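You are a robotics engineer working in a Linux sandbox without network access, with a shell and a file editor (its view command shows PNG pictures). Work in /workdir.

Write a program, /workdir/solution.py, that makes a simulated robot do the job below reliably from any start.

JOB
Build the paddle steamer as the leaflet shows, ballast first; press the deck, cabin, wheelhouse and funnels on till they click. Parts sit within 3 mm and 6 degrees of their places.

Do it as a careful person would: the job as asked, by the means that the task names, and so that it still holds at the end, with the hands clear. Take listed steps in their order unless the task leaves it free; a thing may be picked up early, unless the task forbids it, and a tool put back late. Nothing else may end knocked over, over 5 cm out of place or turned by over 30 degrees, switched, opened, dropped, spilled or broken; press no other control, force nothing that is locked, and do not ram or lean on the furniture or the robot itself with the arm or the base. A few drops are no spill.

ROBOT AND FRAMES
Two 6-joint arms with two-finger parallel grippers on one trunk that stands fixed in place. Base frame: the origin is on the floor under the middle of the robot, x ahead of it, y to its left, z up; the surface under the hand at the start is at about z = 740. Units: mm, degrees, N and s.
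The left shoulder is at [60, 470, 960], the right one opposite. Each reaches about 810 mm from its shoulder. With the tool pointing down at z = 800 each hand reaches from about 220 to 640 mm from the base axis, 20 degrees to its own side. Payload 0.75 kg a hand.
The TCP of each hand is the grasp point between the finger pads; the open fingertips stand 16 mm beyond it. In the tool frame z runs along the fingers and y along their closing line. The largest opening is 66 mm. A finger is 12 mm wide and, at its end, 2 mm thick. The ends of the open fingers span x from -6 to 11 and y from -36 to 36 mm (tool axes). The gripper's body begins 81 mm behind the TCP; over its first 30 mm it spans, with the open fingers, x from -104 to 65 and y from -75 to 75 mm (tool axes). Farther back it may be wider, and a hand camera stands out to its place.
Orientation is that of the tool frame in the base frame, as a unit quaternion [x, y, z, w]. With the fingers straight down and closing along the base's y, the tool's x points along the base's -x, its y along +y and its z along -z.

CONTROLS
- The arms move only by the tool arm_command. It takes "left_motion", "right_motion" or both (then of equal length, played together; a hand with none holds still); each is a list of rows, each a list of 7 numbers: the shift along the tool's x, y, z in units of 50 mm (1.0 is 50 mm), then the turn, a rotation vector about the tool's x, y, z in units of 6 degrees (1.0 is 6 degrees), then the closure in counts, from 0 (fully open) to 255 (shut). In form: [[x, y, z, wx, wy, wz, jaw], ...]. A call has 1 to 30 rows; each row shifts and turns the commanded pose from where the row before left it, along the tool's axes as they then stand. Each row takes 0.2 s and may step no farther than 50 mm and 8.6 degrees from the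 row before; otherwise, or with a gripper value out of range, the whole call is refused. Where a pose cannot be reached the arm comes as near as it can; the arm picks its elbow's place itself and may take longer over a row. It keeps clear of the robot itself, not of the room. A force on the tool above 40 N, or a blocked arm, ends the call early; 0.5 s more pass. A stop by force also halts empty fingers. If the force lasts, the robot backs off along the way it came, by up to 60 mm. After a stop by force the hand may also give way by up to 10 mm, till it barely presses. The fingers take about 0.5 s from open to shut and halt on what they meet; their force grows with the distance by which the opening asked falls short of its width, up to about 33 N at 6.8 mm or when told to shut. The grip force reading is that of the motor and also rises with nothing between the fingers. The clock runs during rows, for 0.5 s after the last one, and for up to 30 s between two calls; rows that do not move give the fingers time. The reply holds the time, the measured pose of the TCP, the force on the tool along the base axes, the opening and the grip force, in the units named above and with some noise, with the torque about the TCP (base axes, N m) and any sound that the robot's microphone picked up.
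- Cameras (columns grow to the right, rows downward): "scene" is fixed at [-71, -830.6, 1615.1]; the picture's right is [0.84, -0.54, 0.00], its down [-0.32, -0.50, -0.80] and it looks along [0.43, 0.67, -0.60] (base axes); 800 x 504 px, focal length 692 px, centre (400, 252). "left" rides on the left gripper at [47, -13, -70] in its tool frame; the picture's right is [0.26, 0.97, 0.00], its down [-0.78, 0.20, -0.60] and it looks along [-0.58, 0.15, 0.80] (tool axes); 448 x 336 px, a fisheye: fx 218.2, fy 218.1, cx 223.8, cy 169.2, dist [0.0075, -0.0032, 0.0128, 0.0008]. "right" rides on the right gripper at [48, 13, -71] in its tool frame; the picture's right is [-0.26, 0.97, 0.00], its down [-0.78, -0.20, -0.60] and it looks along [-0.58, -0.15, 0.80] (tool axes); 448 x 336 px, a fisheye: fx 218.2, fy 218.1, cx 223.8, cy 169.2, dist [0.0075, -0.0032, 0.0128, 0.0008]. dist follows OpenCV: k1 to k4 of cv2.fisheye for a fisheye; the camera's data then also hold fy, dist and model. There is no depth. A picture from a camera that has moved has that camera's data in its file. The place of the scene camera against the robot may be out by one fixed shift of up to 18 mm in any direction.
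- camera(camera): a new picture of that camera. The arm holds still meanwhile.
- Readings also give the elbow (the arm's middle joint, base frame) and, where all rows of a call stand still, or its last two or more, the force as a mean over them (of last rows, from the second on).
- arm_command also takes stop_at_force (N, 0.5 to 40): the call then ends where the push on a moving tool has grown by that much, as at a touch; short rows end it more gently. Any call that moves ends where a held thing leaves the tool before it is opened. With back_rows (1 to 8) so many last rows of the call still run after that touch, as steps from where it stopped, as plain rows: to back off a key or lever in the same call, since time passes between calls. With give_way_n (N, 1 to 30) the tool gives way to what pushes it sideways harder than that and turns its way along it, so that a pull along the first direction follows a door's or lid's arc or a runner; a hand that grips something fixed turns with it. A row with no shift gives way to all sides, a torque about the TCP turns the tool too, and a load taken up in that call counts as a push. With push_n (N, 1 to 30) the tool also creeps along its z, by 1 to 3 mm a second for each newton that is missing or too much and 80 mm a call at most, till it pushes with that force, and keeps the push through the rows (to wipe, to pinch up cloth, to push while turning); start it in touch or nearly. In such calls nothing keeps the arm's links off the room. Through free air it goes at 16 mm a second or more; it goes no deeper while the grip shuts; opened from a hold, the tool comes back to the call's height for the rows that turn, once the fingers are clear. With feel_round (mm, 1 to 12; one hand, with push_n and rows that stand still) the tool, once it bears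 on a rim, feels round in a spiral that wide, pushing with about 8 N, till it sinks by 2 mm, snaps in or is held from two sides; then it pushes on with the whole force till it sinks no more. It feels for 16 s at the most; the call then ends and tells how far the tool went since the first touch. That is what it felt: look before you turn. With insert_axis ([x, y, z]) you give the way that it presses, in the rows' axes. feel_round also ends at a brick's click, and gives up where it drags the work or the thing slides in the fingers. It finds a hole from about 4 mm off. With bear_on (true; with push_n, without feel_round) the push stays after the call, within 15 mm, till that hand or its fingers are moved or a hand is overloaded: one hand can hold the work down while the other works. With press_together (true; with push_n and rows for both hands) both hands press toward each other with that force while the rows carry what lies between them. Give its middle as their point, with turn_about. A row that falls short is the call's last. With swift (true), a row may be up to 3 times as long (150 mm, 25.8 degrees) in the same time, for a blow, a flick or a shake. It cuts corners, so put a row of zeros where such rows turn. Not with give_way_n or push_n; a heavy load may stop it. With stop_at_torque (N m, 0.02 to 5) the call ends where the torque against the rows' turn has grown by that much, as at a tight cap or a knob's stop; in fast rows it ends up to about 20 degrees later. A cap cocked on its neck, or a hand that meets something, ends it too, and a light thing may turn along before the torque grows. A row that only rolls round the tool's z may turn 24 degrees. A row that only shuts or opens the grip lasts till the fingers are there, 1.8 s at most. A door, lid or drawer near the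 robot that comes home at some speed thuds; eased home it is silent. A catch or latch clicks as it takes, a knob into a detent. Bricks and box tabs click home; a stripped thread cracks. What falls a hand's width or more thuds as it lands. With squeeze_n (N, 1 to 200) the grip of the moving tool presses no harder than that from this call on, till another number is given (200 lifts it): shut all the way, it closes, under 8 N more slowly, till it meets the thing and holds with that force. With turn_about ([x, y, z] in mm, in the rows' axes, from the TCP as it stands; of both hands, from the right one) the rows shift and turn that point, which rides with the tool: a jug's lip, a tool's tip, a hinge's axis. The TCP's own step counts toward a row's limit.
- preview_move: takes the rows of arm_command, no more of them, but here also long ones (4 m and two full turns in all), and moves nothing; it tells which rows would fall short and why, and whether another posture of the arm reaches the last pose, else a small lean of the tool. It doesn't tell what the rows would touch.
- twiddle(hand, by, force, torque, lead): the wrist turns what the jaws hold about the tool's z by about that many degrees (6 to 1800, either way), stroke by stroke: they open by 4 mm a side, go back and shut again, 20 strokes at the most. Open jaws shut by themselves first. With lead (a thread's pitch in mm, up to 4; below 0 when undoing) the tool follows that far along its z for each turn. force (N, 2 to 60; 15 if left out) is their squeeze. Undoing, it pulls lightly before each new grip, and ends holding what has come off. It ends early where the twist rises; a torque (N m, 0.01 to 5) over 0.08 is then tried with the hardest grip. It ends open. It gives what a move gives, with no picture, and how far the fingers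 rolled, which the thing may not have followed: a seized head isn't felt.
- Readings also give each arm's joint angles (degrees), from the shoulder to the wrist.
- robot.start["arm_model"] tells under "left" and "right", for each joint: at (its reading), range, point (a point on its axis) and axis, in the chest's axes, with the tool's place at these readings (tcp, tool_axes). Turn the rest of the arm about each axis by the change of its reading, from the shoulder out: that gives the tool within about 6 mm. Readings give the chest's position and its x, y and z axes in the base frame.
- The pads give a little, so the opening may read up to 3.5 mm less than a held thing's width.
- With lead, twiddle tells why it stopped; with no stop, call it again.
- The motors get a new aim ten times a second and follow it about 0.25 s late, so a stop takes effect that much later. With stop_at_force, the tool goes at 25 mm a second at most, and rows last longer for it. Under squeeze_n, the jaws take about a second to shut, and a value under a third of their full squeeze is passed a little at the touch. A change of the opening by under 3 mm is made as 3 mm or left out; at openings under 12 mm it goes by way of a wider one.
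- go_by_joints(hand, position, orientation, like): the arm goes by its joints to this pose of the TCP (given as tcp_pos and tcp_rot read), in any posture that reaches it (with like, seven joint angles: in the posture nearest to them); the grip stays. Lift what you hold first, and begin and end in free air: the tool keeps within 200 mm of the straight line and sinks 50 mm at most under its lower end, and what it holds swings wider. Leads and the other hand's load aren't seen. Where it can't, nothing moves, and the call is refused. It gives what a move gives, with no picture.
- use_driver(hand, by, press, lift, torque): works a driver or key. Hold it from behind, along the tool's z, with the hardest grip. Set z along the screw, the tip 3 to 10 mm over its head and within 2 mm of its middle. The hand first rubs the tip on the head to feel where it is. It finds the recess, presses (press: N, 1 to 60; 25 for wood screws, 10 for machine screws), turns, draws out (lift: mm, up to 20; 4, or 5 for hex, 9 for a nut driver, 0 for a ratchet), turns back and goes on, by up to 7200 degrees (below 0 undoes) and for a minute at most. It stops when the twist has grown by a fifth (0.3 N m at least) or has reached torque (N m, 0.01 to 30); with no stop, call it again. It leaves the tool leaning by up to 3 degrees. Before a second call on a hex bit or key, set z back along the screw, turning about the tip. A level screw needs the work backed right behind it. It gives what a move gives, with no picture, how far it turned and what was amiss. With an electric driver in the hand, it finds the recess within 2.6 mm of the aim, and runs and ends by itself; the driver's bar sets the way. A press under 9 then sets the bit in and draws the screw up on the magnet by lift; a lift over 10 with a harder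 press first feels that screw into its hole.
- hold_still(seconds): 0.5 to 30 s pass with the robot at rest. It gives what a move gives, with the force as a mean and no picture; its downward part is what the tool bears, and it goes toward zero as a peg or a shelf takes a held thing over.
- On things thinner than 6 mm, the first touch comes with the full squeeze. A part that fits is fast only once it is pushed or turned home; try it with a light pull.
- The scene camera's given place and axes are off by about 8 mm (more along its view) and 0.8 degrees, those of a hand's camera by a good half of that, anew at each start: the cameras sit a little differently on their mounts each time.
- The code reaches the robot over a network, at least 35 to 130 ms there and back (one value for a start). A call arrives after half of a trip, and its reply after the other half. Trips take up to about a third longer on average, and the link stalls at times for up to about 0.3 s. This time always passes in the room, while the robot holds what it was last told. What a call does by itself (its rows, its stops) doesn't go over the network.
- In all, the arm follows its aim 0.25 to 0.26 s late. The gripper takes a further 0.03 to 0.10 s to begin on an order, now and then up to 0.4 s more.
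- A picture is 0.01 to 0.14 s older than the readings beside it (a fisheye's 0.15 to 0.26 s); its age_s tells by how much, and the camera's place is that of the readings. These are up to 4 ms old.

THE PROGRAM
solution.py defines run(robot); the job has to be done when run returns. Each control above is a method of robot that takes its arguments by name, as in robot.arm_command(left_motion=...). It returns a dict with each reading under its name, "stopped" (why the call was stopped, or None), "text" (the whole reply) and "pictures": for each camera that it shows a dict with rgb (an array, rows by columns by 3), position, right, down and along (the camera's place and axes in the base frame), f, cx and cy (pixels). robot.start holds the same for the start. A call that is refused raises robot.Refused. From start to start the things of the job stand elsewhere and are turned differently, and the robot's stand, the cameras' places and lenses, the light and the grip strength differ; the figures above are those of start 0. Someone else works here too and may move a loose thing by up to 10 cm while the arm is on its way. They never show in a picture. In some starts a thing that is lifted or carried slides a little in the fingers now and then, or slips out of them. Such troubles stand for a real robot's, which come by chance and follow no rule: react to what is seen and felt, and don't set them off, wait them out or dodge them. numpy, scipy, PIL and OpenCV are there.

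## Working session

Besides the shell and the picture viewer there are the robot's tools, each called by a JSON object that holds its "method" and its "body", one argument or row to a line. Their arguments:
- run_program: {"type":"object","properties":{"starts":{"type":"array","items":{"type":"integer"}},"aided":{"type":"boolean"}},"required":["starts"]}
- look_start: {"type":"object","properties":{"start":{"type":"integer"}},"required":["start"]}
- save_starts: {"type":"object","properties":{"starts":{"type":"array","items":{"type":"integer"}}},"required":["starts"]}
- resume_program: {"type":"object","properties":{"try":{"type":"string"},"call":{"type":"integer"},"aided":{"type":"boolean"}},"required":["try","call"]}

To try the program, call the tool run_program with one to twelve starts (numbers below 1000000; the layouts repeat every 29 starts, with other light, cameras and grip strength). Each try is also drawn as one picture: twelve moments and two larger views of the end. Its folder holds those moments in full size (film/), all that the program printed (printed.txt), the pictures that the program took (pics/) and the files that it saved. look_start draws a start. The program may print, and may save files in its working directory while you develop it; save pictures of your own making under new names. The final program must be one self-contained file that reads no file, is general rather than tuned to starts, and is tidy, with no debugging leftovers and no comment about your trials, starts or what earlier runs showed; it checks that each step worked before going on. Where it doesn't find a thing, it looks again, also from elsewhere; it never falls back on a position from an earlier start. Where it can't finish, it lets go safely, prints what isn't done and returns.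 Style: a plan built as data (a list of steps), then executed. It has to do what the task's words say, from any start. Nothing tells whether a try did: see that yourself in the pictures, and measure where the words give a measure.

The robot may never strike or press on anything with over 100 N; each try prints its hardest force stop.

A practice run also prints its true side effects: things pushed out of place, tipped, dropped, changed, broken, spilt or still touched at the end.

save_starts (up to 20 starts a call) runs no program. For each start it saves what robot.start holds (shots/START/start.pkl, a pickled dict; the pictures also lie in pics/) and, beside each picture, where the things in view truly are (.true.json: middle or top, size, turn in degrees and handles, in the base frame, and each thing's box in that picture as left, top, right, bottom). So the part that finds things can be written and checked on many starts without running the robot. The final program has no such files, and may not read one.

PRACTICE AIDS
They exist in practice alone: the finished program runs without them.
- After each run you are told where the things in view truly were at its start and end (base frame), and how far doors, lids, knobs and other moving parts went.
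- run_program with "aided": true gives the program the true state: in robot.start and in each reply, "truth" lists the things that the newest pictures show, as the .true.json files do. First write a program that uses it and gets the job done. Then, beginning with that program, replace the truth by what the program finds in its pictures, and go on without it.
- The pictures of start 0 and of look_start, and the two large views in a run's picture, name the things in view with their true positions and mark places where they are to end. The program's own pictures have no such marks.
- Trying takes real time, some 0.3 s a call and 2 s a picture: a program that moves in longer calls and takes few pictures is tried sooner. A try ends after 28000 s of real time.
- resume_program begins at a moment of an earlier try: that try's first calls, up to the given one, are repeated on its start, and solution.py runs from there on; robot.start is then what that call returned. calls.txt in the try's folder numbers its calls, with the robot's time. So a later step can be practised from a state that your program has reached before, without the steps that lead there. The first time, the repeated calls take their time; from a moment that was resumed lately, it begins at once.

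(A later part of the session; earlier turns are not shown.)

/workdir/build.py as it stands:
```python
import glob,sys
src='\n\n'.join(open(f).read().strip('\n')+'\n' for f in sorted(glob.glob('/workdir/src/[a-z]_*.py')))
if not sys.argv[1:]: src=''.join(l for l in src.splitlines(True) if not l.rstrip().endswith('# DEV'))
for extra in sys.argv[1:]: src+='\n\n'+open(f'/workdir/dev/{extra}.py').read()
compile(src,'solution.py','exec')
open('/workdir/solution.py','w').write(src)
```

```bash
cd /workdir; cp solution.py dev/solution_hook_034.py; python build.py; wc solution.py; sed -n 1,420p solution.py
```

```text
  2160  13948 112931 solution.py
"""Builds the toy paddle steamer with two arms and their hand cameras.

Parts are found by colour, located by fitting 3D models to the edges in the pictures,
and fitted together under visual control. Lengths are in mm, angles in degrees.
"""
import itertools
from contextlib import suppress
from dataclasses import dataclass, field, replace

import cv2
import numpy as np
from scipy.ndimage import binary_fill_holes
from scipy.optimize import least_squares
from scipy.spatial import ConvexHull, cKDTree
from scipy.spatial.transform import Rotation

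# ---------------------------------------------------------------- poses (4 x 4 matrices)

X, Y, Z = np.eye(3)


def unit(v):
    v = np.asarray(v, float)
    return v / (np.linalg.norm(v, axis=-1, keepdims=True) + 1e-12)


def turn(vector):
    """Rotation matrix of a rotation vector in degrees."""
    return cv2.Rodrigues(np.radians(np.asarray(vector, float)))[0]


def turns(axis, angles):
    """Rotation matrices about one unit axis, for an array of angles."""
    cross, angles = np.cross(np.eye(3), axis), np.radians(angles)[..., None, None]
    return np.eye(3) + np.sin(angles) * cross + (1 - np.cos(angles)) * (cross @ cross)


def turn_vector(matrix):
    return Rotation.from_matrix(matrix[..., :3, :3]).as_rotvec(degrees=True)


def pose(position=(0, 0, 0), rotation=np.eye(3)):
    result = np.zeros(np.broadcast_shapes(np.shape(position)[:-1], np.shape(rotation)[:-2]) + (4, 4))
    result[..., :3, :3], result[..., :3, 3], result[..., 3, 3] = rotation, position, 1
    return result


def spin(vector):
    return pose(rotation=turn(vector))


def inverse(frame):
    return np.linalg.inv(frame)


def apply(frame, points):
    """The points as the frame places them; for a stack of frames, one set of points each."""
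    origin = frame[:3, 3] if frame.ndim == 2 else frame[..., None, :3, 3]
    return np.asarray(points, float) @ frame[..., :3, :3].swapaxes(-1, -2) + origin


def shifted(frame, shift):
    return pose(frame[..., :3, 3] + shift, frame[..., :3, :3])


def nudged(frame, change):
    """The frame shifted by change[:3] and turned about its own origin by change[3:], in the outer axes."""
    return pose(frame[:3, 3] + change[:3], turn(change[3:]) @ frame[:3, :3])


def difference(frame, reference):
    """The change for which nudged(reference, change) is the frame."""
    return np.concatenate([(frame - reference)[..., :3, 3], turn_vector(frame @ inverse(reference))], -1)


def angle_between(a, b):
    return np.degrees(np.arccos(np.clip((unit(a) * unit(b)).sum(-1), -1, 1)))


def swing(a, b):
    """The shortest rotation that takes direction a to direction b."""
    axis = np.cross(a, b)
    if np.linalg.norm(axis) < 1e-9:
        axis = np.cross(a, X if abs(unit(a)[0]) < 0.9 else Y)
    return turn(unit(axis) * angle_between(a, b))


def heading(vector):
    return np.degrees(np.arctan2(vector[1], vector[0]))


# ---------------------------------------------------------------- shapes


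@dataclass
class Loft:
    """A solid skinned over closed rings of points, from bottom to top, each ring anticlockwise."""
    rings: np.ndarray
    colour: object          # a name, or a function of the band and the sector
    closed: bool = False    # the last ring joins the first, as in a tube

    def moved(self, frame):
        return Loft(apply(frame, self.rings), self.colour, self.closed)

    def faces(self):
        """Yields the corners (as indices into the rings' points) and the colour of each quadrilateral."""
        count, size = self.rings.shape[:2]
        paint = self.colour if callable(self.colour) else lambda band, sector: self.colour
        for band in range(count if self.closed else count - 1):
            low, high = band * size, (band + 1) % count * size
            for i in range(size):
                j = (i + 1) % size
                yield (low + i, low + j, high + j, high + i), paint(band, i)
        if not self.closed:
            for i in range(1, size - 1, 2):
                fan = np.array([0, i, i + 1, min(i + 2, size - 1)])
                yield tuple(fan[::-1]), paint(0, 0)
                yield tuple(fan + (count - 1) * size), paint(count - 2, 0)


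def stack(levels, colour, closed=False):
    """A loft from (outline, height) pairs."""
    return Loft(np.array([np.c_[outline, np.full(len(outline), z)] for outline, z in levels], float), colour, closed)


def rectangle(length, width, x=0, y=0):
    return np.array([[1, 1], [-1, 1], [-1, -1], [1, -1]]) * [length / 2, width / 2] + [x, y]


def block(length, width, z0, z1, colour, x=0, y=0):
    outline = rectangle(length, width, x, y)
    return stack([(outline, z0), (outline, z1)], colour)


def lathe(profile, colour, x=0, y=0, closed=False, sides=24):
    """A round solid from (radius, height) pairs."""
    angles = np.arange(sides) * 2 * np.pi / sides
    circle = np.c_[np.cos(angles), np.sin(angles)] * (1 + (np.pi / sides) ** 2 / 4)
    return stack([(circle * radius + [x, y], z) for radius, z in profile], colour, closed)


def tube(outer, inner, z0, z1, colour, x=0, y=0):
    return lathe([(outer, z0), (outer, z1), (inner, z1), (inner, z0)], colour, x, y, closed=True)


def inset(outline, distance):
    along = unit(np.roll(outline, -1, 0) - outline)
    after = np.c_[-along[:, 1], along[:, 0]]
    before = np.roll(after, 1, 0)
    return outline + distance * (before + after) / (1 + (before * after).sum(1, keepdims=True))


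class Shape:
    """The faces of some lofts, and points along every edge that can show in a picture."""

    def __init__(self, lofts, spacing=1.5):
        self.lofts = lofts
        quads, colours, edges, offset = [], [], {}, 0
        for loft in lofts:
            for corners, colour in loft.faces():
                corners = [offset + corner for corner in corners]
                for a, b in zip(corners, corners[1:] + corners[:1]):
                    if a != b:
                        edges.setdefault((min(a, b), max(a, b)), []).append(len(quads))
                quads.append(corners)
                colours.append(colour)
            offset += loft.rings.shape[0] * loft.rings.shape[1]
        self.corners = np.vstack([loft.rings.reshape(-1, 3) for loft in lofts])
        self.quad_corners = np.array(quads)
        self.quads = self.corners[self.quad_corners]
        self.colours = np.array(colours)
        diagonals = np.cross(self.quads[:, 2] - self.quads[:, 0], self.quads[:, 3] - self.quads[:, 1])
        self.normals, self.areas = unit(diagonals), np.linalg.norm(diagonals, axis=1) / 2
        self.middle = (self.corners.min(0) + self.corners.max(0)) / 2
        self.radius = np.linalg.norm(self.corners - self.middle, axis=1).max()

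        ends, sides = np.array(list(edges)), np.array(list(edges.values()))
        bend = (self.normals[sides[:, 0]] * self.normals[sides[:, 1]]).sum(1)
        painted = self.colours[sides[:, 0]] != self.colours[sides[:, 1]]
        run = self.corners[ends[:, 1]] - self.corners[ends[:, 0]]
        length = np.linalg.norm(run, axis=1)
        count = np.where((bend < 0.9999) | painted, np.maximum(1, np.round(length / spacing)), 0).astype(int)
        edge = np.repeat(np.arange(len(ends)), count)
        self.fraction = (np.concatenate([np.arange(n) for n in count]) + 0.5) / count[edge]
        self.ends, self.sides = ends[edge], sides[edge]
        self.points = self.corners[self.ends[:, 0]] + run[edge] * self.fraction[:, None]
        self.steps = run[edge] / count[edge, None]
        self.painted = painted[edge]
        self.sharp = (bend[edge] < 0.6) | self.painted

    def skin(self, spacing):
        """Points spread over the faces."""
        points = []
        for a, b, c, d in self.quads:
            nu = int(max(np.linalg.norm(b - a), np.linalg.norm(c - d)) / spacing) + 1
            nv = int(max(np.linalg.norm(d - a), np.linalg.norm(c - b)) / spacing) + 1
            u, v = np.arange(nu)[:, None, None] / nu, np.arange(nv)[None, :, None] / nv
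            points.append(((a + (b - a) * u) * (1 - v) + (d + (c - d) * u) * v).reshape(-1, 3))
        return np.vstack(points)


# ---------------------------------------------------------------- the parts
# Every part has its own axes: x toward the bow, z up from its foot (the deck's from its top face).

HALF_OUTLINE = [(107, 7), (90, 23.6), (69, 36), (45, 43.5), (19, 46), (-107, 46)]
OUTLINE = np.array(HALF_OUTLINE + [(x, -y) for x, y in HALF_OUTLINE[::-1]], float)
BALLAST_BAYS = (-63, 10)
AXLE = (-141, 0, 29.6)
RIM, FLOOR, DECK, ROOF = 34.1, 3.2, 37.1, 29.2
BOARD, STAND = 8, 7     # the heights of the boards on the table, and of a lifebuoy's stand on them
BLOCK = 20.1            # the side of a ballast block; it is truly 20 wide and 21 high


def decal(outline, paint, normal, at):
    return stack([(outline, -0.3), (outline, 0.05)], paint).moved(pose(at, np.c_[np.cross(Z, normal), Z, normal]))


def hull_lofts():
    inner = inset(OUTLINE, 3.5)
    lofts = [stack([(OUTLINE * [0.955, 0.85], 0), (OUTLINE, 22), (OUTLINE, RIM), (inner, RIM), (inset(OUTLINE, 4.1), FLOOR)], "red")]
    for x in BALLAST_BAYS:
        outer, inner = rectangle(36.2, 26.2, x), rectangle(32.4, 22.4, x)
        lofts.append(stack([(outer, FLOOR), (outer, 9), (inner, 9), (inner, FLOOR)], "red", closed=True))
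    profile = [(-155, 41), (-148.1, 41), (-144.8, 35), (-144.7, 27), (-137.3, 27), (-137.2, 35), (-133.9, 41),
               (-127.1, 41), (-121.1, 27), (-107, 27)]
    for y in (33, -33):
        rings = [[(x, y + 2.85, z), (x, y - 2.85, z), (x, y - 2.85, 13), (x, y + 2.85, 13)] for x, z in profile]
        lofts.append(Loft(np.array(rings), "red"))
    return lofts


def deck_lofts():
    lofts = [stack([(OUTLINE, -3), (OUTLINE, 0)], "tan"), block(80.3, 38.3, 0, 16, "tan", -24), tube(8.1, 5.7, 0, 16, "tan", 78)]
    for side in (1, -1):
        lofts.append(lathe([(4.3, 0), (4.3, 14.3), (3, 16.2)], "tan", -88, 24 * side, sides=16))
        lofts.append(tube(13, 11.2, 0, 6.6, "tan", 44, 22 * side))
    return lofts


def cabin_lofts():
    lofts = [block(88, 45.5, 0, ROOF, "white"), block(20.3, 28.3, ROOF, 38.5, "white", 28)]
    lofts += [lathe([(6.35, ROOF), (6.35, 42.2), (5.15, 44)], "white", x) for x in (-31, -4)]
    porthole = lathe([(4.5, 0)], "glass", sides=12).rings[0, :, :2]
    return lofts + [decal(porthole, "glass", side * Y, (k * 22.1, side * 22.75, 13.8))
                    for side in (1, -1) for k in (-1.5, -0.5, 0.5, 1.5)]


def wheelhouse_lofts():
    lofts = [block(27.4, 35.5, 0, 27, "blue"), block(31, 39, 27, 30, "blue")]
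    for side in (1, -1):
        lofts.append(decal(rectangle(19.9, 10.6), "pane", side * Y, (0, side * 17.75, 15.6)))
        lofts += [decal(rectangle(12.4, 10.6), "pane", side * X, (side * 13.7, y, 15.6)) for y in (9.2, -9.2)]
    return lofts


def wheel_lofts():
    """The wheel's z is its axle, and its origin the middle."""
    lofts = [lathe([(25.2, -22), (25.2, 22)], "yellow"), lathe([(2.6, -39.2), (2.6, 39.2)], "steel", sides=12)]
    for low, high, radius, sides in ((22, 25.3, 26, 36), (25.3, 28.7, 5.8, 12)):
        lofts += [lathe([(radius, z0), (radius, z1)], "yellow", sides=sides) for z0, z1 in ((low, high), (-high, -low))]
    return lofts


def lifebuoy_lofts():
    profile = [(10.3 + 4.7 * np.sin(angle), 4.9 - 4.9 * np.cos(angle)) for angle in np.arange(12) * np.pi / 6]
    return [lathe(profile, "buoy", closed=True)]


def pennant_lofts():
    flag = np.array([(5.5, 2.2), (29.8, 11), (5.5, 19.8)])
    return [tube(6, 4.2, 0, 22, "flag"), stack([(flag, -1), (flag, 1)], "flag").moved(spin(Z * 180) @ spin(X * 90))]


# Levels of a finger along the tool's z: z, its x from and to, and its y from and to beyond half the opening.
FINGER = np.array([
    [-81, -20, 18.5, 8.1, 27.2], [-58.7, -19.5, 18.6, 8, 27.1], [-55.5, -26.1, 24.4, 7.6, 26.9],
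    [-50.2, -26.5, 27.2, 7, 26.4], [-45.2, -24.2, 26.7, 6.3, 25.9], [-35.1, -20.4, 18.4, 5.2, 24.6],
    [-10, -11.4, 13.3, 2.75, 13.9], [16, -1.5, 8.4, -0.1, 1.7]])


def fingers(opening, spare=0.0):
    levels = FINGER + np.array([0, -spare, spare, opening / 2 - spare, opening / 2 + spare])
    return Shape([Loft(np.array([[(x1, s * y1, z), (x0, s * y1, z), (x0, s * y0, z), (x1, s * y0, z)][::s]
                                 for z, x0, x1, y0, y1 in levels]), "finger") for s in (1, -1)], 2)


@dataclass
class Kind:
    name: str
    lofts: list
    paint: str
    rests: tuple = ((0, 0, 0),)     # the turns in which it can lie on a table, the usual one first
    folds: int = 1                  # how often it repeats round its z; 0 if it is round
    flips: bool = False             # it is the same upside down
    count: int = 1                  # how many of them the boat has
    least: float = 0.95             # the score that a close look at one has to reach
    odd: float = 0.03               # by how much an unusual way of lying has to score better than the usual one
    platform: tuple = None          # the outline and height of a level face on which other things can lie
    foot: float = 0                 # how far it reaches down beyond what shows of it

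    def __post_init__(self):
        self.shape = Shape(self.lofts, np.clip(np.ptp(self.lofts[0].rings[..., 0]) / 80, 1.2, 4))
        self.skin = np.vstack([self.shape.skin(3 + self.shape.radius / 40), self.shape.corners])
        self.skin = self.skin[np.unique(np.round(self.skin / 2.5), axis=0, return_index=True)[1]]
        self.bulk = ConvexHull(self.shape.corners).area / 4         # the mean area of its shadow

    def lowest(self, frame):
        return apply(frame, self.shape.corners)[:, 2].min() - self.foot

    def middle(self, frame):
        return apply(frame, self.shape.middle)

    def resting(self, rotation, spot):
        """Its pose in that attitude, with its middle over the spot and its lowest point at the spot's height."""
        frame = pose(rotation=rotation)
        return shifted(frame, spot - np.r_[self.middle(frame)[:2], self.lowest(frame)])

    def twins(self, steps=24):
        """The turns that leave it looking the same."""
        count, middle = self.folds or steps, pose(self.shape.middle * Z)
        return np.array([spin(Z * 360 * k / count) @ middle @ spin(X * flip) @ inverse(middle)
                         for flip in (0, 180)[:1 + self.flips] for k in range(count)])


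UPRIGHT, ON_SIDE, ON_END, INVERTED = (0, 0, 0), (90, 0, 0), (0, 90, 0), (180, 0, 0)
KINDS = {kind.name: kind for kind in [
    Kind("board", [block(260, 320, 0, BOARD, "teal")], "teal", folds=2, platform=(rectangle(260, 320), BOARD)),
    Kind("leaflet", [block(1.5, 420, 0, 297, "white").moved(spin(Y * 27))], "white"),
    Kind("stand", [lathe([(14, -STAND), (14, 0), (4.5, 0), (4.5, 14)], "teal")], "teal"),
    Kind("hull", hull_lofts(), "red", platform=(inset(OUTLINE, 4), FLOOR)),
    Kind("ballast", [block(29.8, BLOCK, 0, BLOCK, "steel")], "steel", (UPRIGHT, ON_SIDE, ON_END), folds=2, flips=True, count=2),
    Kind("wheel", wheel_lofts(), "yellow", (ON_SIDE, (30, 0, 0)), folds=0, flips=True),
    Kind("deck", deck_lofts(), "tan", least=1.05, platform=(OUTLINE, 0), foot=7),
    Kind("barrel", [lathe([(8.95, 0), (10.1, 8.7), (10.1, 10.9), (10.1, 17.1), (10.1, 19.3), (8.95, 28)],
                          lambda band, sector: "hoop" if band in (1, 3) else "green")],
         "green", (UPRIGHT, ON_SIDE), folds=0, flips=True, count=2, least=0.85),
    Kind("lifebuoy", lifebuoy_lofts(), "buoy", folds=0, flips=True, count=2),
    Kind("cabin", cabin_lofts(), "white", (UPRIGHT, ON_SIDE, (-90, 0, 0)), least=1.2,
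         platform=(rectangle(88, 45.5), ROOF)),
    Kind("funnel", [lathe([(7.4, 15), (7.4, 0), (10, 0), (10, 35.6), (6.7, 35.6), (6.7, 43.5), (5.25, 46)], "yellow")],
         "yellow", (UPRIGHT, ON_SIDE, INVERTED), folds=0, count=2),
    Kind("wheelhouse", wheelhouse_lofts(), "blue", (UPRIGHT, (86, 0, 0), (0, 86, 0), INVERTED), folds=2),
    Kind("mast", [lathe([(4.5, 0), (4.5, 16), (6, 16), (6, 70.3), (2.9, 70.3), (2.9, 94.5), (1.9, 96)], "brown")],
         "brown", (UPRIGHT, ON_SIDE), folds=0),
    Kind("funnel top", [tube(11, 8.2, 0, 15, "black")], "black", (UPRIGHT, ON_SIDE), folds=0, flips=True, count=2, odd=0.31),
    Kind("pennant", pennant_lofts(), "flag", (UPRIGHT, (89.8, -7.5, 7.5)), flips=True),
]}
QUARTER_ROLL = pose(Z * BLOCK / 2) @ spin(X * 90) @ pose(-Z * BLOCK / 2)    # turns a ballast block on its side


# ---------------------------------------------------------------- pictures and edge fitting


# The ranges of hue, saturation and value in which each paint shows.
PAINTS = {
    "red": ((-25, 15), (0.25, 2), (0.08, 2)),
    "flag": ((-25, 27), (0.27, 2), (0.08, 2)),
    "orange": ((14, 35), (0.52, 2), (0.3, 2)),
    "brown": ((13, 52), (0.36, 2), (0.1, 0.5)),
    "tan": ((27, 54), (0.12, 0.85), (0.15, 2)),
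    "yellow": ((42.5, 75), (0.6, 2), (0.15, 2)),
    "glare": ((43.5, 75), (0.35, 2), (0.58, 2)),
    "green": ((80, 163), (0.22, 2), (0.12, 2)),
    "teal": ((164, 195), (0.25, 2), (0.1, 2)),
    "blue": ((194, 232), (0.34, 2), (0.12, 2)),
    "pane": (None, (-1, 0.6), (0.2, 2)),
    "hoop": (None, (-1, 2), (-1, 0.33)),
    "glass": ((140, 225), (0.12, 2), (0.08, 2)),
    "white": (None, (-1, 0.25), (0.3, 2)),
    "steel": (None, (-1, 0.2), (0.2, 2)),
    "sky": ((203, 262), (-1, 0.38), (0.2, 2)),
    "black": (None, (-1, 2), (-1, 0.2)),
    "slate": (None, (-1, 0.4), (-1, 0.47)),
    "finger": (None, (-1, 2), (-1, 0.3)),
}
SHEEN = {"yellow": "glare", "steel": "sky", "black": "slate", "brown": "orange"}     # how a paint can look in the light


def gloss(paints, normals):
    """Steel and black show their own colour only where they face up; elsewhere they mirror what they stand on."""
    return np.where(np.isin(paints, ("steel", "black")) & (normals[:, 2] < 0.7), "mirror", paints)


def camera_pose(picture):
    axes = np.array([picture["right"], picture["down"], picture["along"]]).T
    return pose(picture["position"], Rotation.from_matrix(axes).as_matrix())


class View:
    """One picture with its lens, and the camera's pose in the room (x right, y down, z along)."""

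    def __init__(self, picture, gains=1):
        self.raw = picture["rgb"]
        self.develop(gains)
        self.fingers = []
        self.focal = np.array([picture["f"], picture.get("fy", picture["f"])])
        self.centre = np.array([picture["cx"], picture["cy"]])
        self.fisheye = picture.get("dist")
        self.frame = np.eye(4)
        self.size = np.array(self.rgb.shape[1::-1])
        self.open = np.ones(self.rgb.shape[:2], np.float32)     # where no finger is in the way

    def develop(self, gains):
        """Corrects the colours, and the exposure so that the table's wood is always equally bright."""
        rgb = np.ascontiguousarray(self.raw * gains, np.float32)
        hue, saturation, value = cv2.split(cv2.cvtColor(cv2.GaussianBlur(rgb, (3, 3), 0.7) / 255, cv2.COLOR_RGB2HSV))
        wood = value[(abs(hue - 40) < 10) & (abs(saturation - 0.35) < 0.2) & (value > 0.25)]
        exposure = 0.68 / float(np.median(wood)) if len(wood) > 5000 else 1
        self.rgb, self.hsv, self.maps = rgb * exposure, (hue, saturation, value * exposure), {}

    @property
    def eye(self):
        return self.frame[:3, 3]

    def place(self, frame, shape, tool):
        """Sets the camera's pose, and the shape and pose of the fingers before it."""
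        self.frame, self.fingers = frame, [(shape, tool)]
        share = np.linspace(0, 1, 6)[:, None, None, None]
        borders = shape.quads + (np.roll(shape.quads, -1, 1) - shape.quads) * share
        self.open = self.shows(np.indices(self.size).T, 1).astype(np.float32, order="C")
```

```bash
cd /workdir; sed -n 420,860p solution.py
```

```text
        self.open = self.shows(np.indices(self.size).T, 1).astype(np.float32, order="C")
        self.open[-36:] = 0
        for border in self.project(apply(tool, borders.transpose(1, 2, 0, 3).reshape(len(shape.quads), -1, 3))):
            cv2.fillPoly(self.open, [np.round(border).astype(np.int32)], 0)
        self.open = cv2.erode(self.open, np.ones((3, 3)))

    def like(self, paint):
        """For each pixel, how well it matches the paint (0 to 1)."""
        if paint not in self.maps:
            self.maps[paint] = self._match(paint)
        return self.maps[paint]

    def _match(self, paint):
        if paint == "buoy":
            orange = self._match("orange")
            both = np.maximum(orange, self._match("white") * cv2.dilate(orange, np.ones((21, 21))))
            return cv2.morphologyEx(both, cv2.MORPH_CLOSE, np.ones((4, 4)))
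        hues, *ranges = PAINTS[paint]
        inside = [np.minimum(c - low, high - c) / 0.1 for c, (low, high) in zip(self.hsv[1:], ranges)]
        if hues:
            inside.append(((hues[1] - hues[0]) / 2 - abs((self.hsv[0] - sum(hues) / 2 + 180) % 360 - 180)) / 6)
        return np.clip(0.5 + np.min(inside, 0), self._match(SHEEN[paint]) if paint in SHEEN else 0, 1)

    def crispness(self):
        """For each pixel, how sharp a change of colour runs through it (0 to 1)."""
        if "crisp" not in self.maps:
            self.maps["crisp"] = np.linalg.norm(grain(np.log(self.rgb + 25), 0.07), axis=2)
        return self.maps["crisp"]

    def likeness(self, pixels, paints):
        """How well each row of pixels matches its own paint."""
        result = np.zeros(pixels.shape[:-1])
        for paint in set(paints) - {"", "mirror"}:
            result[paints == paint] = sample(self.like(paint), pixels[paints == paint])
        return result

    def _stretch(self, angle):
        return 1 + np.polyval([*self.fisheye[::-1], 0], angle * angle)

    def project(self, points):
        local = (points - self.eye) @ self.frame[:3, :3]
        if self.fisheye is None:
            scale = 1 / np.maximum(local[..., 2], 1e-3)
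        else:
            off_axis = np.hypot(local[..., 0], local[..., 1]) + 1e-9
            angle = np.arctan2(off_axis, local[..., 2])
            scale = angle * self._stretch(np.minimum(angle, 1.3)) / off_axis
        return local[..., :2] * scale[..., None] * self.focal + self.centre

    def rays(self, pixels):
        plane = (np.asarray(pixels, float) - self.centre) / self.focal
        if self.fisheye is None:
            local = unit(np.concatenate([plane, np.ones_like(plane[..., :1])], -1))
        else:
            bent = np.linalg.norm(plane, axis=-1, keepdims=True) + 1e-9
            angle = bent
            for _ in range(5):
                angle = bent / self._stretch(angle)
            local = np.concatenate([plane / bent * np.sin(angle), np.cos(angle)], -1)
        return local @ self.frame[:3, :3].T

    def on_level(self, pixels, height):
        """Where the pixels' rays come down to that height."""
        rays = self.rays(pixels)
        return self.eye + rays * ((height - self.eye[2]) / np.minimum(rays[..., 2:], -1e-3))

    def shows(self, pixels, margin=3):
        inside = ((pixels >= margin) & (pixels <= self.size - 1 - margin)).all(-1)
        if self.fisheye is not None:
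            inside &= np.linalg.norm(pixels - self.centre, axis=-1) < self.size[0] / 2 + 8 - margin
        return inside


def sample(image, pixels):
    """The image's values at the pixels, interpolated."""
    flat = pixels.reshape(-1, 2).astype(np.float32)
    count = len(flat)
    grid = np.resize(flat if count else np.zeros((1, 2), np.float32), (count // 256 + 1, 256, 2))
    values = cv2.remap(image, grid, None, cv2.INTER_LINEAR, borderMode=cv2.BORDER_REPLICATE)
    return values.reshape(-1, *image.shape[2:])[:count].reshape(*pixels.shape[:-1], *image.shape[2:])


def cast(eye, rays, solids):
    """Where unit rays first meet one of the solids, given as (shape, frame): distance, paint and normal."""
    distance, paints, normals = np.full(len(rays), np.inf), np.full(len(rays), "", "U6"), np.zeros((len(rays), 3))
    for shape, frame in solids:
        origin, local = apply(inverse(frame), eye), rays @ frame[:3, :3]
        reach = np.maximum(local @ (shape.middle - origin), 0)
        index = np.flatnonzero(np.linalg.norm(origin + local * reach[:, None] - shape.middle, axis=1) < shape.radius)
        if not len(index):
            continue
        depth = ((shape.quads[:, 0] - origin) * shape.normals).sum(1)
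        front = np.flatnonzero(depth < 0)
        quads = shape.quads[front] - origin
        walls = np.cross(quads, np.roll(quads, -1, 1)).astype(np.float32)
        near = local[index].astype(np.float32)
        inside = near @ walls[:, 0].T <= 0
        for side in (1, 2, 3):
            inside &= near @ walls[:, side].T <= 0
        ray, face = np.nonzero(inside)
        ray, face = index[ray], front[face]
        hit = depth[face] / np.minimum((local[ray] * shape.normals[face]).sum(1), -1e-9)
        np.minimum.at(distance, ray, hit)
        first = hit == distance[ray]
        paints[ray[first]] = shape.colours[face[first]]
        normals[ray[first]] = shape.normals[face[first]] @ frame[:3, :3].T
    return distance, gloss(paints, normals), normals


class Edges:
    """Points on the visible edges of a shape, and the steps in the picture that may belong to them."""

    def __init__(self, view, shape, frame, others=(), limit=500):
        self.view = view
        rays = unit(shape.points - apply(inverse(frame), view.eye))
        facing = -np.einsum("nij,nj->ni", shape.normals[shape.sides], rays)
        usable = np.where(shape.sharp, facing.max(1) > 0.06, (facing > 0).sum(1) == 1)
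        index = np.flatnonzero(usable & view.shows(view.project(apply(frame, shape.points))))
        stride = max(1.0, len(index) / limit)
        index = index[(np.arange(int(len(index) / stride)) * stride).astype(int)]
        face = shape.sides[index, facing[index].argmax(1)]
        steps = shape.steps[index] * stride
        across = unit(np.cross(steps, rays[index]))
        across *= np.sign((across * (shape.points[index] - shape.quads[face].mean(1))).sum(1, keepdims=True))

        points = apply(frame, shape.points[index])
        beside = points + 0.2 * across @ frame[:3, :3].T - view.eye
        distance, behind, normals = cast(view.eye, unit(beside), [(shape, frame), *others, *view.fingers])
        beyond = distance - np.linalg.norm(beside, axis=1)
        own_normals = shape.normals[face] @ frame[:3, :3].T
        paints = gloss(shape.colours[face], own_normals)
        same = behind == paints
        flush = same & (beyond < 1) & ((normals * own_normals).sum(1) > 0.95)
        keep = (beyond > -1) & ~flush
        brighter = own_normals[:, 2] - normals[:, 2]
        self.index, self.points = index[keep], shape.points[index[keep]]
        self.paints, self.behind, self.same = paints[keep], behind[keep], same[keep]
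        self.brighter = np.where(same & (abs(brighter) > 0.5), np.sign(brighter), 0)[keep]

        points = points[keep]
        self.pixels = view.project(points)
        slope = (view.project(points[:, None] + 0.1 * np.eye(3)) - self.pixels[:, None]) / 0.1
        along = np.einsum("ni,nij->nj", steps[keep] @ frame[:3, :3].T, slope)
        normals = unit(along[:, ::-1] * [1, -1])
        pull = np.einsum("nij,nj->ni", slope, normals)
        sign = np.sign(((across[keep] @ frame[:3, :3].T) * pull).sum(1, keepdims=True))
        self.normals, self.pull = normals * sign, pull * sign      # outward; pixels per mm along them
        self.lengths = np.minimum(np.linalg.norm(along, axis=1), 6)

        # Edges that run close together blur into one, and tell less.
        a, b = cKDTree(self.pixels).query_pairs(5, output_type="ndarray").T
        apart = abs(((self.pixels[a] - self.pixels[b]) * (self.normals[a] + self.normals[b]) / 2).sum(1))
        facing = (self.normals[a] * self.normals[b]).sum(1)
        apart = np.where(facing < -0.9, abs(((self.pixels[a] - self.pixels[b]) * self.normals[a]).sum(1)), apart)
        rivals = (facing < -0.9) | ((facing > 0.9) & (apart > 0.5))
        room = np.full(len(points), 5.0)
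        np.minimum.at(room, np.r_[a[rivals], b[rivals]], np.tile(apart[rivals], 2))
        self.clarity = np.clip((room - 2) / 3, 0.12, 1)

    def search(self, reach, keep=4):
        """Finds the best steps along each normal: their offsets in pixels and their strengths (0 to 1)."""
        offsets = np.arange(-reach - 1.5, reach + 1.6, 0.5)
        line = self.pixels[:, None] + offsets[:, None] * self.normals[:, None]
        aside = (self.normals[:, ::-1] * [1, -1])[:, None]
        colour = sum(sample(self.view.rgb, line + k * aside) for k in (-1.2, 0, 1.2)) / 3
        change = colour[:, 3:] + colour[:, 2:-1] - colour[:, 1:-2] - colour[:, :-3]
        level = 40 + (colour[:, 3:] + colour[:, :-3]).mean(2) / 2
        steep = np.linalg.norm(change, axis=2)
        before, here, after = steep[:, :-2], steep[:, 1:-1], steep[:, 2:]
        contrast = np.where((here >= before) & (here > after), here / level[:, 1:-1], 0)
        place = offsets[2:-3] + 0.25 + 0.25 * np.clip((after - before) / (2 * here - before - after + 1e-6), -1, 1)

        spots = self.pixels[:, None] + place[..., None] * self.normals[:, None]
        inner = self.view.likeness(spots - 1.7 * self.normals[:, None], self.paints)
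        outer = self.view.likeness(spots + 1.7 * self.normals[:, None], np.where(self.behind == "mirror", "", self.paints))
        fitting = (0.1 + 0.9 * inner) * np.where(self.same[:, None], 0.2 + 0.8 * outer, 1 - 0.75 * outer)
        fitting[self.paints == "mirror"] = 0.6
        fitting[self.brighter[:, None] * change[:, 1:-1].sum(2) > 0] *= 0.1
        strengths = fitting * contrast ** 2 / (contrast ** 2 + 0.2 ** 2)
        best = np.argsort(-strengths, axis=1)[:, :keep]
        self.offsets, self.strengths = np.take_along_axis(place, best, 1), np.take_along_axis(strengths, best, 1)
        return self

    def match(self, motion, spread):
        """Shares each point, moved by so many pixels, out among its steps: the mean miss and its weight."""
        misses = self.offsets - motion[:, None]
        fits = self.strengths / (1 + (misses / spread) ** 2 / 3) ** 3
        total = fits.sum(1)
        return (fits * misses).sum(1) / (total + 1e-9), total * self.strengths.max(1) ** 0.5 / (total + 0.2)


# Schedules of (search reach, expected miss), both in pixels.
NEAR = ((4, 1.5), (3, 0.8))
MEDIUM = ((10, 4), (6, 2), *NEAR)
FAR = ((26, 10), (18, 7), (14, 5), *MEDIUM)


def doubt(shift, tilt, axes=None):
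    """Covariance of a pose: deviations in mm and degrees, one for all three axes or one each."""
    scale = np.kron(np.eye(2), np.eye(3) if axes is None else axes) * np.r_[np.ones(3) * shift, np.ones(3) * tilt]
    return scale @ scale.T


def lever(offset):
    """Turns a small change of pose about one point into the same change about a point at that offset."""
    result = np.eye(6)
    result[:3, 3:] = np.radians(np.cross(np.eye(3), offset)).T
    return result


@dataclass
class Fit:
    frame: np.ndarray
    covariance: np.ndarray
    evidence: np.ndarray    # what the pictures alone tell, as an information matrix
    quality: float          # the share of the expected edges that the pictures bear out
    length: float           # of the expected edges, in pixels


def fit(views, solids, guess, prior, schedule, others=(), wobble=None, limit=500, start=None):
    """Moves a rigid group of (shape, place) pairs till its edges lie on those in the pictures.

    prior is the covariance of the guess; wobble that of each camera's own pose, if it is uncertain.
    """
    frame = guess if start is None else start
    offsets = np.zeros((len(views), 6))
    belief = np.linalg.inv(prior)
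    for reach, spread in schedule:
        found = []
        for view, offset in zip(views, offsets):
            seen = nudged(frame, offset)
            placed = [(shape, seen @ place) for shape, place in solids]
            found.append([])
            for solid in placed:
                edges = Edges(view, *solid, [*others, *(other for other in placed if other is not solid)], limit)
                if len(edges.points):
                    arms = apply(solid[1], edges.points) - seen[:3, 3]
                    found[-1].append((edges.search(reach), np.c_[edges.pull, np.radians(np.cross(arms, edges.pull))]))
        change, before = np.zeros(6), offsets.copy()
        for _ in range(4):
            evidence, pull, support, length, terms = np.zeros((6, 6)), np.zeros(6), 0, 1e-6, []
            for view, groups, offset, old in zip(views, found, offsets, before):
                normal, right = np.zeros((6, 6)), np.zeros(6)
                for edges, slopes in groups:
                    misses, weights = edges.match(slopes @ (change + offset - old), spread)
                    support += edges.lengths @ np.where(edges.same, 0.25 * weights, weights)
                    length += edges.lengths @ np.where(edges.same, 0.08, 1)
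                    weights = weights * edges.lengths * edges.clarity / (8 * spread ** 2)
                    normal += slopes.T @ (slopes * weights[:, None])
                    right += slopes.T @ (weights * misses)
                arm = lever(frame[:3, 3] - view.eye)
                slack = np.zeros((6, 6)) if wobble is None else arm @ wobble @ arm.T
                damp = np.linalg.inv(np.eye(6) + normal @ slack)
                terms.append((slack, damp @ (right + normal @ offset), damp @ normal))
                evidence, pull = evidence + terms[-1][2], pull + terms[-1][1]
            step = np.linalg.solve(evidence + belief, pull - belief @ (difference(frame, guess) + change))
            change += step
            offsets = np.array([slack @ (right - normal @ step) for slack, right, normal in terms])
        frame = nudged(frame, change)
    return Fit(frame, np.linalg.inv(evidence + belief), evidence, support / length, length)


# ---------------------------------------------------------------- finding things in pictures


def silhouette(kind, frame, project, size):
    """A picture of the part's lofts, each in its own grey."""
    image = np.zeros(size, np.uint8)
    for number, loft in enumerate(kind.lofts):
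        corners = np.round(project(apply(frame, loft.rings.reshape(-1, 3))) * 16).astype(np.int32)
        cv2.fillConvexPoly(image, cv2.convexHull(corners), 200 if number else 100, cv2.LINE_8, 4)
    return image


def grain(image, softness):
    """The strength and direction of an image's edges, in two channels that ignore which side is brighter."""
    image = np.atleast_3d(cv2.GaussianBlur(image.astype(np.float32), (0, 0), 0.7))
    across, down = (np.atleast_3d(cv2.Sobel(image, -1, *order)) / 8 for order in ((1, 0), (0, 1)))
    power = (across ** 2 + down ** 2).mean(2, keepdims=True)
    return np.dstack([(across ** 2 - down ** 2).mean(2), (2 * across * down).mean(2)]) / (power + softness ** 2)


def guesses(view, kind, pixel, span, ground, rest=UPRIGHT, lean=np.eye(3), count=2):
    """The poses, lying on the ground within the span of where the pixel looks, that best explain the picture there."""
    height = kind.middle(kind.resting(lean @ turn(rest), ground * Z))[2]
    level = view.on_level(pixel, height)
    spot, cell = np.r_[level[:2], ground], kind.shape.radius / (26 if kind.shape.radius > 45 else 15)
    slant = np.linalg.norm(level - view.eye) / max(view.eye[2] - height, 1)
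    half, slack = int(kind.shape.radius * min(slant, 2.2) * 1.15 / cell) + 3, int(span / cell) + 1
    steps = np.arange(-half - slack, half + slack + 1) * cell
    pixels = view.project(level + steps[None, :, None] * X + steps[:, None, None] * Y)
    open_ = view.shows(pixels) * sample(view.open, pixels)
    paint = (sample(view.like(kind.paint), pixels) - 0.5) * open_
    lines = grain(np.log(sample(view.rgb, pixels) + 30), 0.03) * cv2.erode(open_, np.ones((5, 5)))[..., None]
    scene = np.dstack([paint, cv2.GaussianBlur(lines, (0, 0), 1)]).astype(np.float32)

    def project(points):
        rays = points - view.eye
        flat = view.eye + rays * ((height - view.eye[2]) / np.minimum(rays[:, 2:], -1))
        return np.clip((flat - level)[:, :2] / cell + half, -1000, 1000)

    up, found = turn(rest)[2], []
    arc = 360 / np.sum(up @ kind.twins()[:, :3, :3] @ up > 0.999)     # after which it looks the same again
    for yaw in np.arange(0, arc, 5 if kind.shape.radius > 100 else 15):
        frame = kind.resting(lean @ turn(Z * yaw) @ turn(rest), spot)
        drawn = painted = silhouette(kind, frame, project, (2 * half + 1,) * 2)
        if kind.paint == "steel":       # only its top shows the metal; the sides mirror the table
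            painted = silhouette(kind, pose(Z * (2 * height - ground), np.diag([1, 1, 0])) @ frame, project, drawn.shape)
        inside, edges = (painted > 0).astype(np.float32), grain(drawn, 8)
        ring = cv2.dilate(inside, np.ones((5, 5))) - inside
        region = inside / (inside.sum() + 1) - ring / (ring.sum() + 1)
        template = np.dstack([region * (0.4 if kind.paint == "tan" else 1), edges / ((edges ** 2).sum() + 1)])
        _, score, _, place = cv2.minMaxLoc(cv2.matchTemplate(scene, template.astype(np.float32), cv2.TM_CCORR))
        found.append((score, yaw, shifted(frame, np.r_[np.subtract(place, slack), 0] * cell)))
    best = []
    for _, yaw, frame in sorted(found, key=lambda entry: -entry[0]):
        if all(abs((yaw - other + arc / 2) % arc - arc / 2) > 25 for other, _ in best):
            best.append((yaw, frame))
    return [frame for _, frame in best[:count]]


# ---------------------------------------------------------------- the arms

SHOULDER = np.array([60.0, 470, 960])
UPPER_ARM, FOREARM, HAND = np.array([60.0, 0, 300]), 299.7, 199.6
JOINT_AXES = (Z, Y, Y, X, Y, X)
JOINT_RANGES = np.array([[-168, 168], [-95, 68], [27, 168], [-120, 120], [13, 119], [-169, 169]])
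LINK_WEIGHTS = np.array([0, 7.75, 3.14, 4.02, 1.13, 5.4])      # N
SAG = np.array([0, 0.175, 0.16, 0.55, 0.25, 0])                # degrees that each joint gives per N m
FRICTION = np.array([0.28, 0.69, 0.43, 0.11, 0.07, 0.27])      # degrees by which each joint trails its command
WIDEST = 66.0
DOWN = np.diag([-1.0, 1, -1])


class Mishap(Exception):
    """Something did not go as planned; the step is tried afresh."""


class Impasse(Exception):
    """Trying again will not help."""


class Arm:
    """One arm with its gripper and camera. Its poses and joint angles are the true ones, as far as they are known."""

    def __init__(self, robot, name):
        self.robot, self.name = robot, name
        self.side = 1 if name == "left" else -1
        self.shoulder = SHOULDER * [1, self.side, 1]
        self.offsets = np.zeros(6)          # true joint angles less the ones read
        self.jaw, self.parked = 0, False
        self.load = self.grip = self.pinch = None   # the thing in the fingers, its pose in the tool's axes, and how it is held
        self.plumb = Z                      # which way was down, in the tool's axes, when it was taken
        self.tries, self.clicked = 0, False         # how often it was offered up since, and whether it was heard to click
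        self.note(robot.start)
        self.mount = inverse(self.tool) @ camera_pose(robot.start["pictures"][name])
        self.gains = np.ones(3)             # the camera's white balance
        self.command = None                 # unknown until the arm is given an absolute pose

    # Kinematics; these take one posture or a stack of them.

    def chain(self, joints):
        """The tool's pose, and the axis and place of each joint."""
        angles = np.asarray(joints, float) - [0, 0, 90, 0, 0, 0]
        rotation, place, axes, places = np.eye(3), self.shoulder, [], []
        for number, (axis, link) in enumerate(zip(JOINT_AXES, (0 * X, UPPER_ARM, FOREARM * X, 0 * X, 0 * X, HAND * X))):
            rotation = rotation @ turns(axis, angles[..., number])
            axes.append(rotation @ axis)
            places.append(place + 0 * axes[-1])
            place = place + rotation @ link
        return pose(place, rotation @ turn(Y * 90)), np.stack(axes, -2), np.stack(places, -2)

    def pose_at(self, joints):
        return self.chain(joints)[0]

    def slopes(self, joints, point):
        """How a point of the tool shifts and the tool turns for a degree of each joint."""
        tool, axes, places = self.chain(joints)
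        return np.c_[np.radians(np.cross(axes, apply(tool, point) - places)), axes].T

    def joints_for(self, tool):
        """The joint angles for a tool pose; NaN where it is too far."""
        wrist = tool[..., :3, 3] - HAND * tool[..., :3, 2] - self.shoulder
        span, upper = np.linalg.norm(wrist, axis=-1), np.linalg.norm(UPPER_ARM)
        with np.errstate(invalid="ignore"):
            rise = np.arccos((upper ** 2 + span ** 2 - FOREARM ** 2) / (2 * upper * span))
            bend = np.arccos((span ** 2 - upper ** 2 - FOREARM ** 2) / (2 * upper * FOREARM))
        crank = np.arctan2(UPPER_ARM[0], UPPER_ARM[2])
        waist = np.degrees(np.arctan2(wrist[..., 1], wrist[..., 0]))
        shoulder, elbow = np.degrees(np.arccos(wrist[..., 2] / span) - rise - crank), np.degrees(bend + crank)
        rest = (turns(Z, waist) @ turns(Y, shoulder + elbow - 90)).swapaxes(-1, -2) @ tool[..., :3, :3] @ turn(Y * -90)
        hand = np.degrees([np.arctan2(rest[..., 1, 0], -rest[..., 2, 0]), np.arccos(rest[..., 0, 0].clip(-1, 1)),
                           np.arctan2(rest[..., 0, 1], rest[..., 0, 2])])
        return np.stack([waist, shoulder, elbow, *hand], -1)

    def strain(self, tool):
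        """How awkward a pose is: 0 for an easy one, infinite for one out of reach."""
        joints = self.joints_for(tool)
        room = np.minimum(joints - JOINT_RANGES[:, 0], JOINT_RANGES[:, 1] - joints)
        return np.where((room > 0).all(-1), (np.clip(1 - room / [10, 14, 31, 50, 20, 10], 0, 1) ** 2).sum(-1), np.inf)

    def command_for(self, joints, direction=0, push=0):
        """The pose to command for these angles, allowing for gravity, friction and a downward push."""
        tool, axes, places = self.chain(joints)
        centres = np.array([places[0], places[1] + 0.7 * (places[2] - places[1]), places[2] + 0.35 * (places[3] - places[2]),
                            places[2] + 0.85 * (places[3] - places[2]), apply(tool, [0, 0, -155]), apply(tool, [15, 0, -95])])
        levers = np.einsum("ja,jla->jl", axes, np.cross(np.vstack([centres, tool[:3, 3]]) - places[:, None], -Z)) / 1000
        load = np.triu(levers[:, :6]) @ LINK_WEIGHTS - 1.55 * push * levers[:, 6]
        friction = FRICTION * [1, abs(load[1]) / 7, 1, 1, 1, 1]
        return self.pose_at(joints - self.offsets + direction * friction - SAG * load)

    # Readings

    def note(self, reply):
        """Takes in a reply. The angles are read coarsely, so the tool's read pose refines them."""
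        self.angles, self.gap = list(reply[self.name + "_joint angles"]), reply[self.name + "_finger_gap"]
        self.clicked |= "snap" in reply["text"]
        coarse = np.delete(self.angles, 2) * [-self.side, 1, 1, -self.side, 1, -self.side]
        read = pose(reply[self.name + "_tcp_pos"], Rotation.from_quat(reply[self.name + "_tcp_rot"]).as_matrix())
        slopes, error = self.slopes(coarse, (0, 0, 0)), difference(read, self.pose_at(coarse))
        self.read = coarse + slopes.T @ np.linalg.solve(slopes @ slopes.T + 3 * np.eye(6), error)
        if self.load:
            self.load.frame = self.tool @ self.grip

    @property
    def joints(self):
        return self.read + self.offsets

    @property
    def tool(self):
        return self.pose_at(self.joints)

    def snap(self):
        view = View(self.robot.camera(camera=self.name)["pictures"][self.name], self.gains)
        view.arm, view.read, view.gap = self, self.read, self.gap
        return self.placed(view)

    def placed(self, view):
        """Gives one of this arm's pictures the camera pose that the present calibration implies."""
        tool = self.pose_at(view.read + self.offsets)
        view.place(tool @ self.mount, fingers(view.gap, 0.4), tool)
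```

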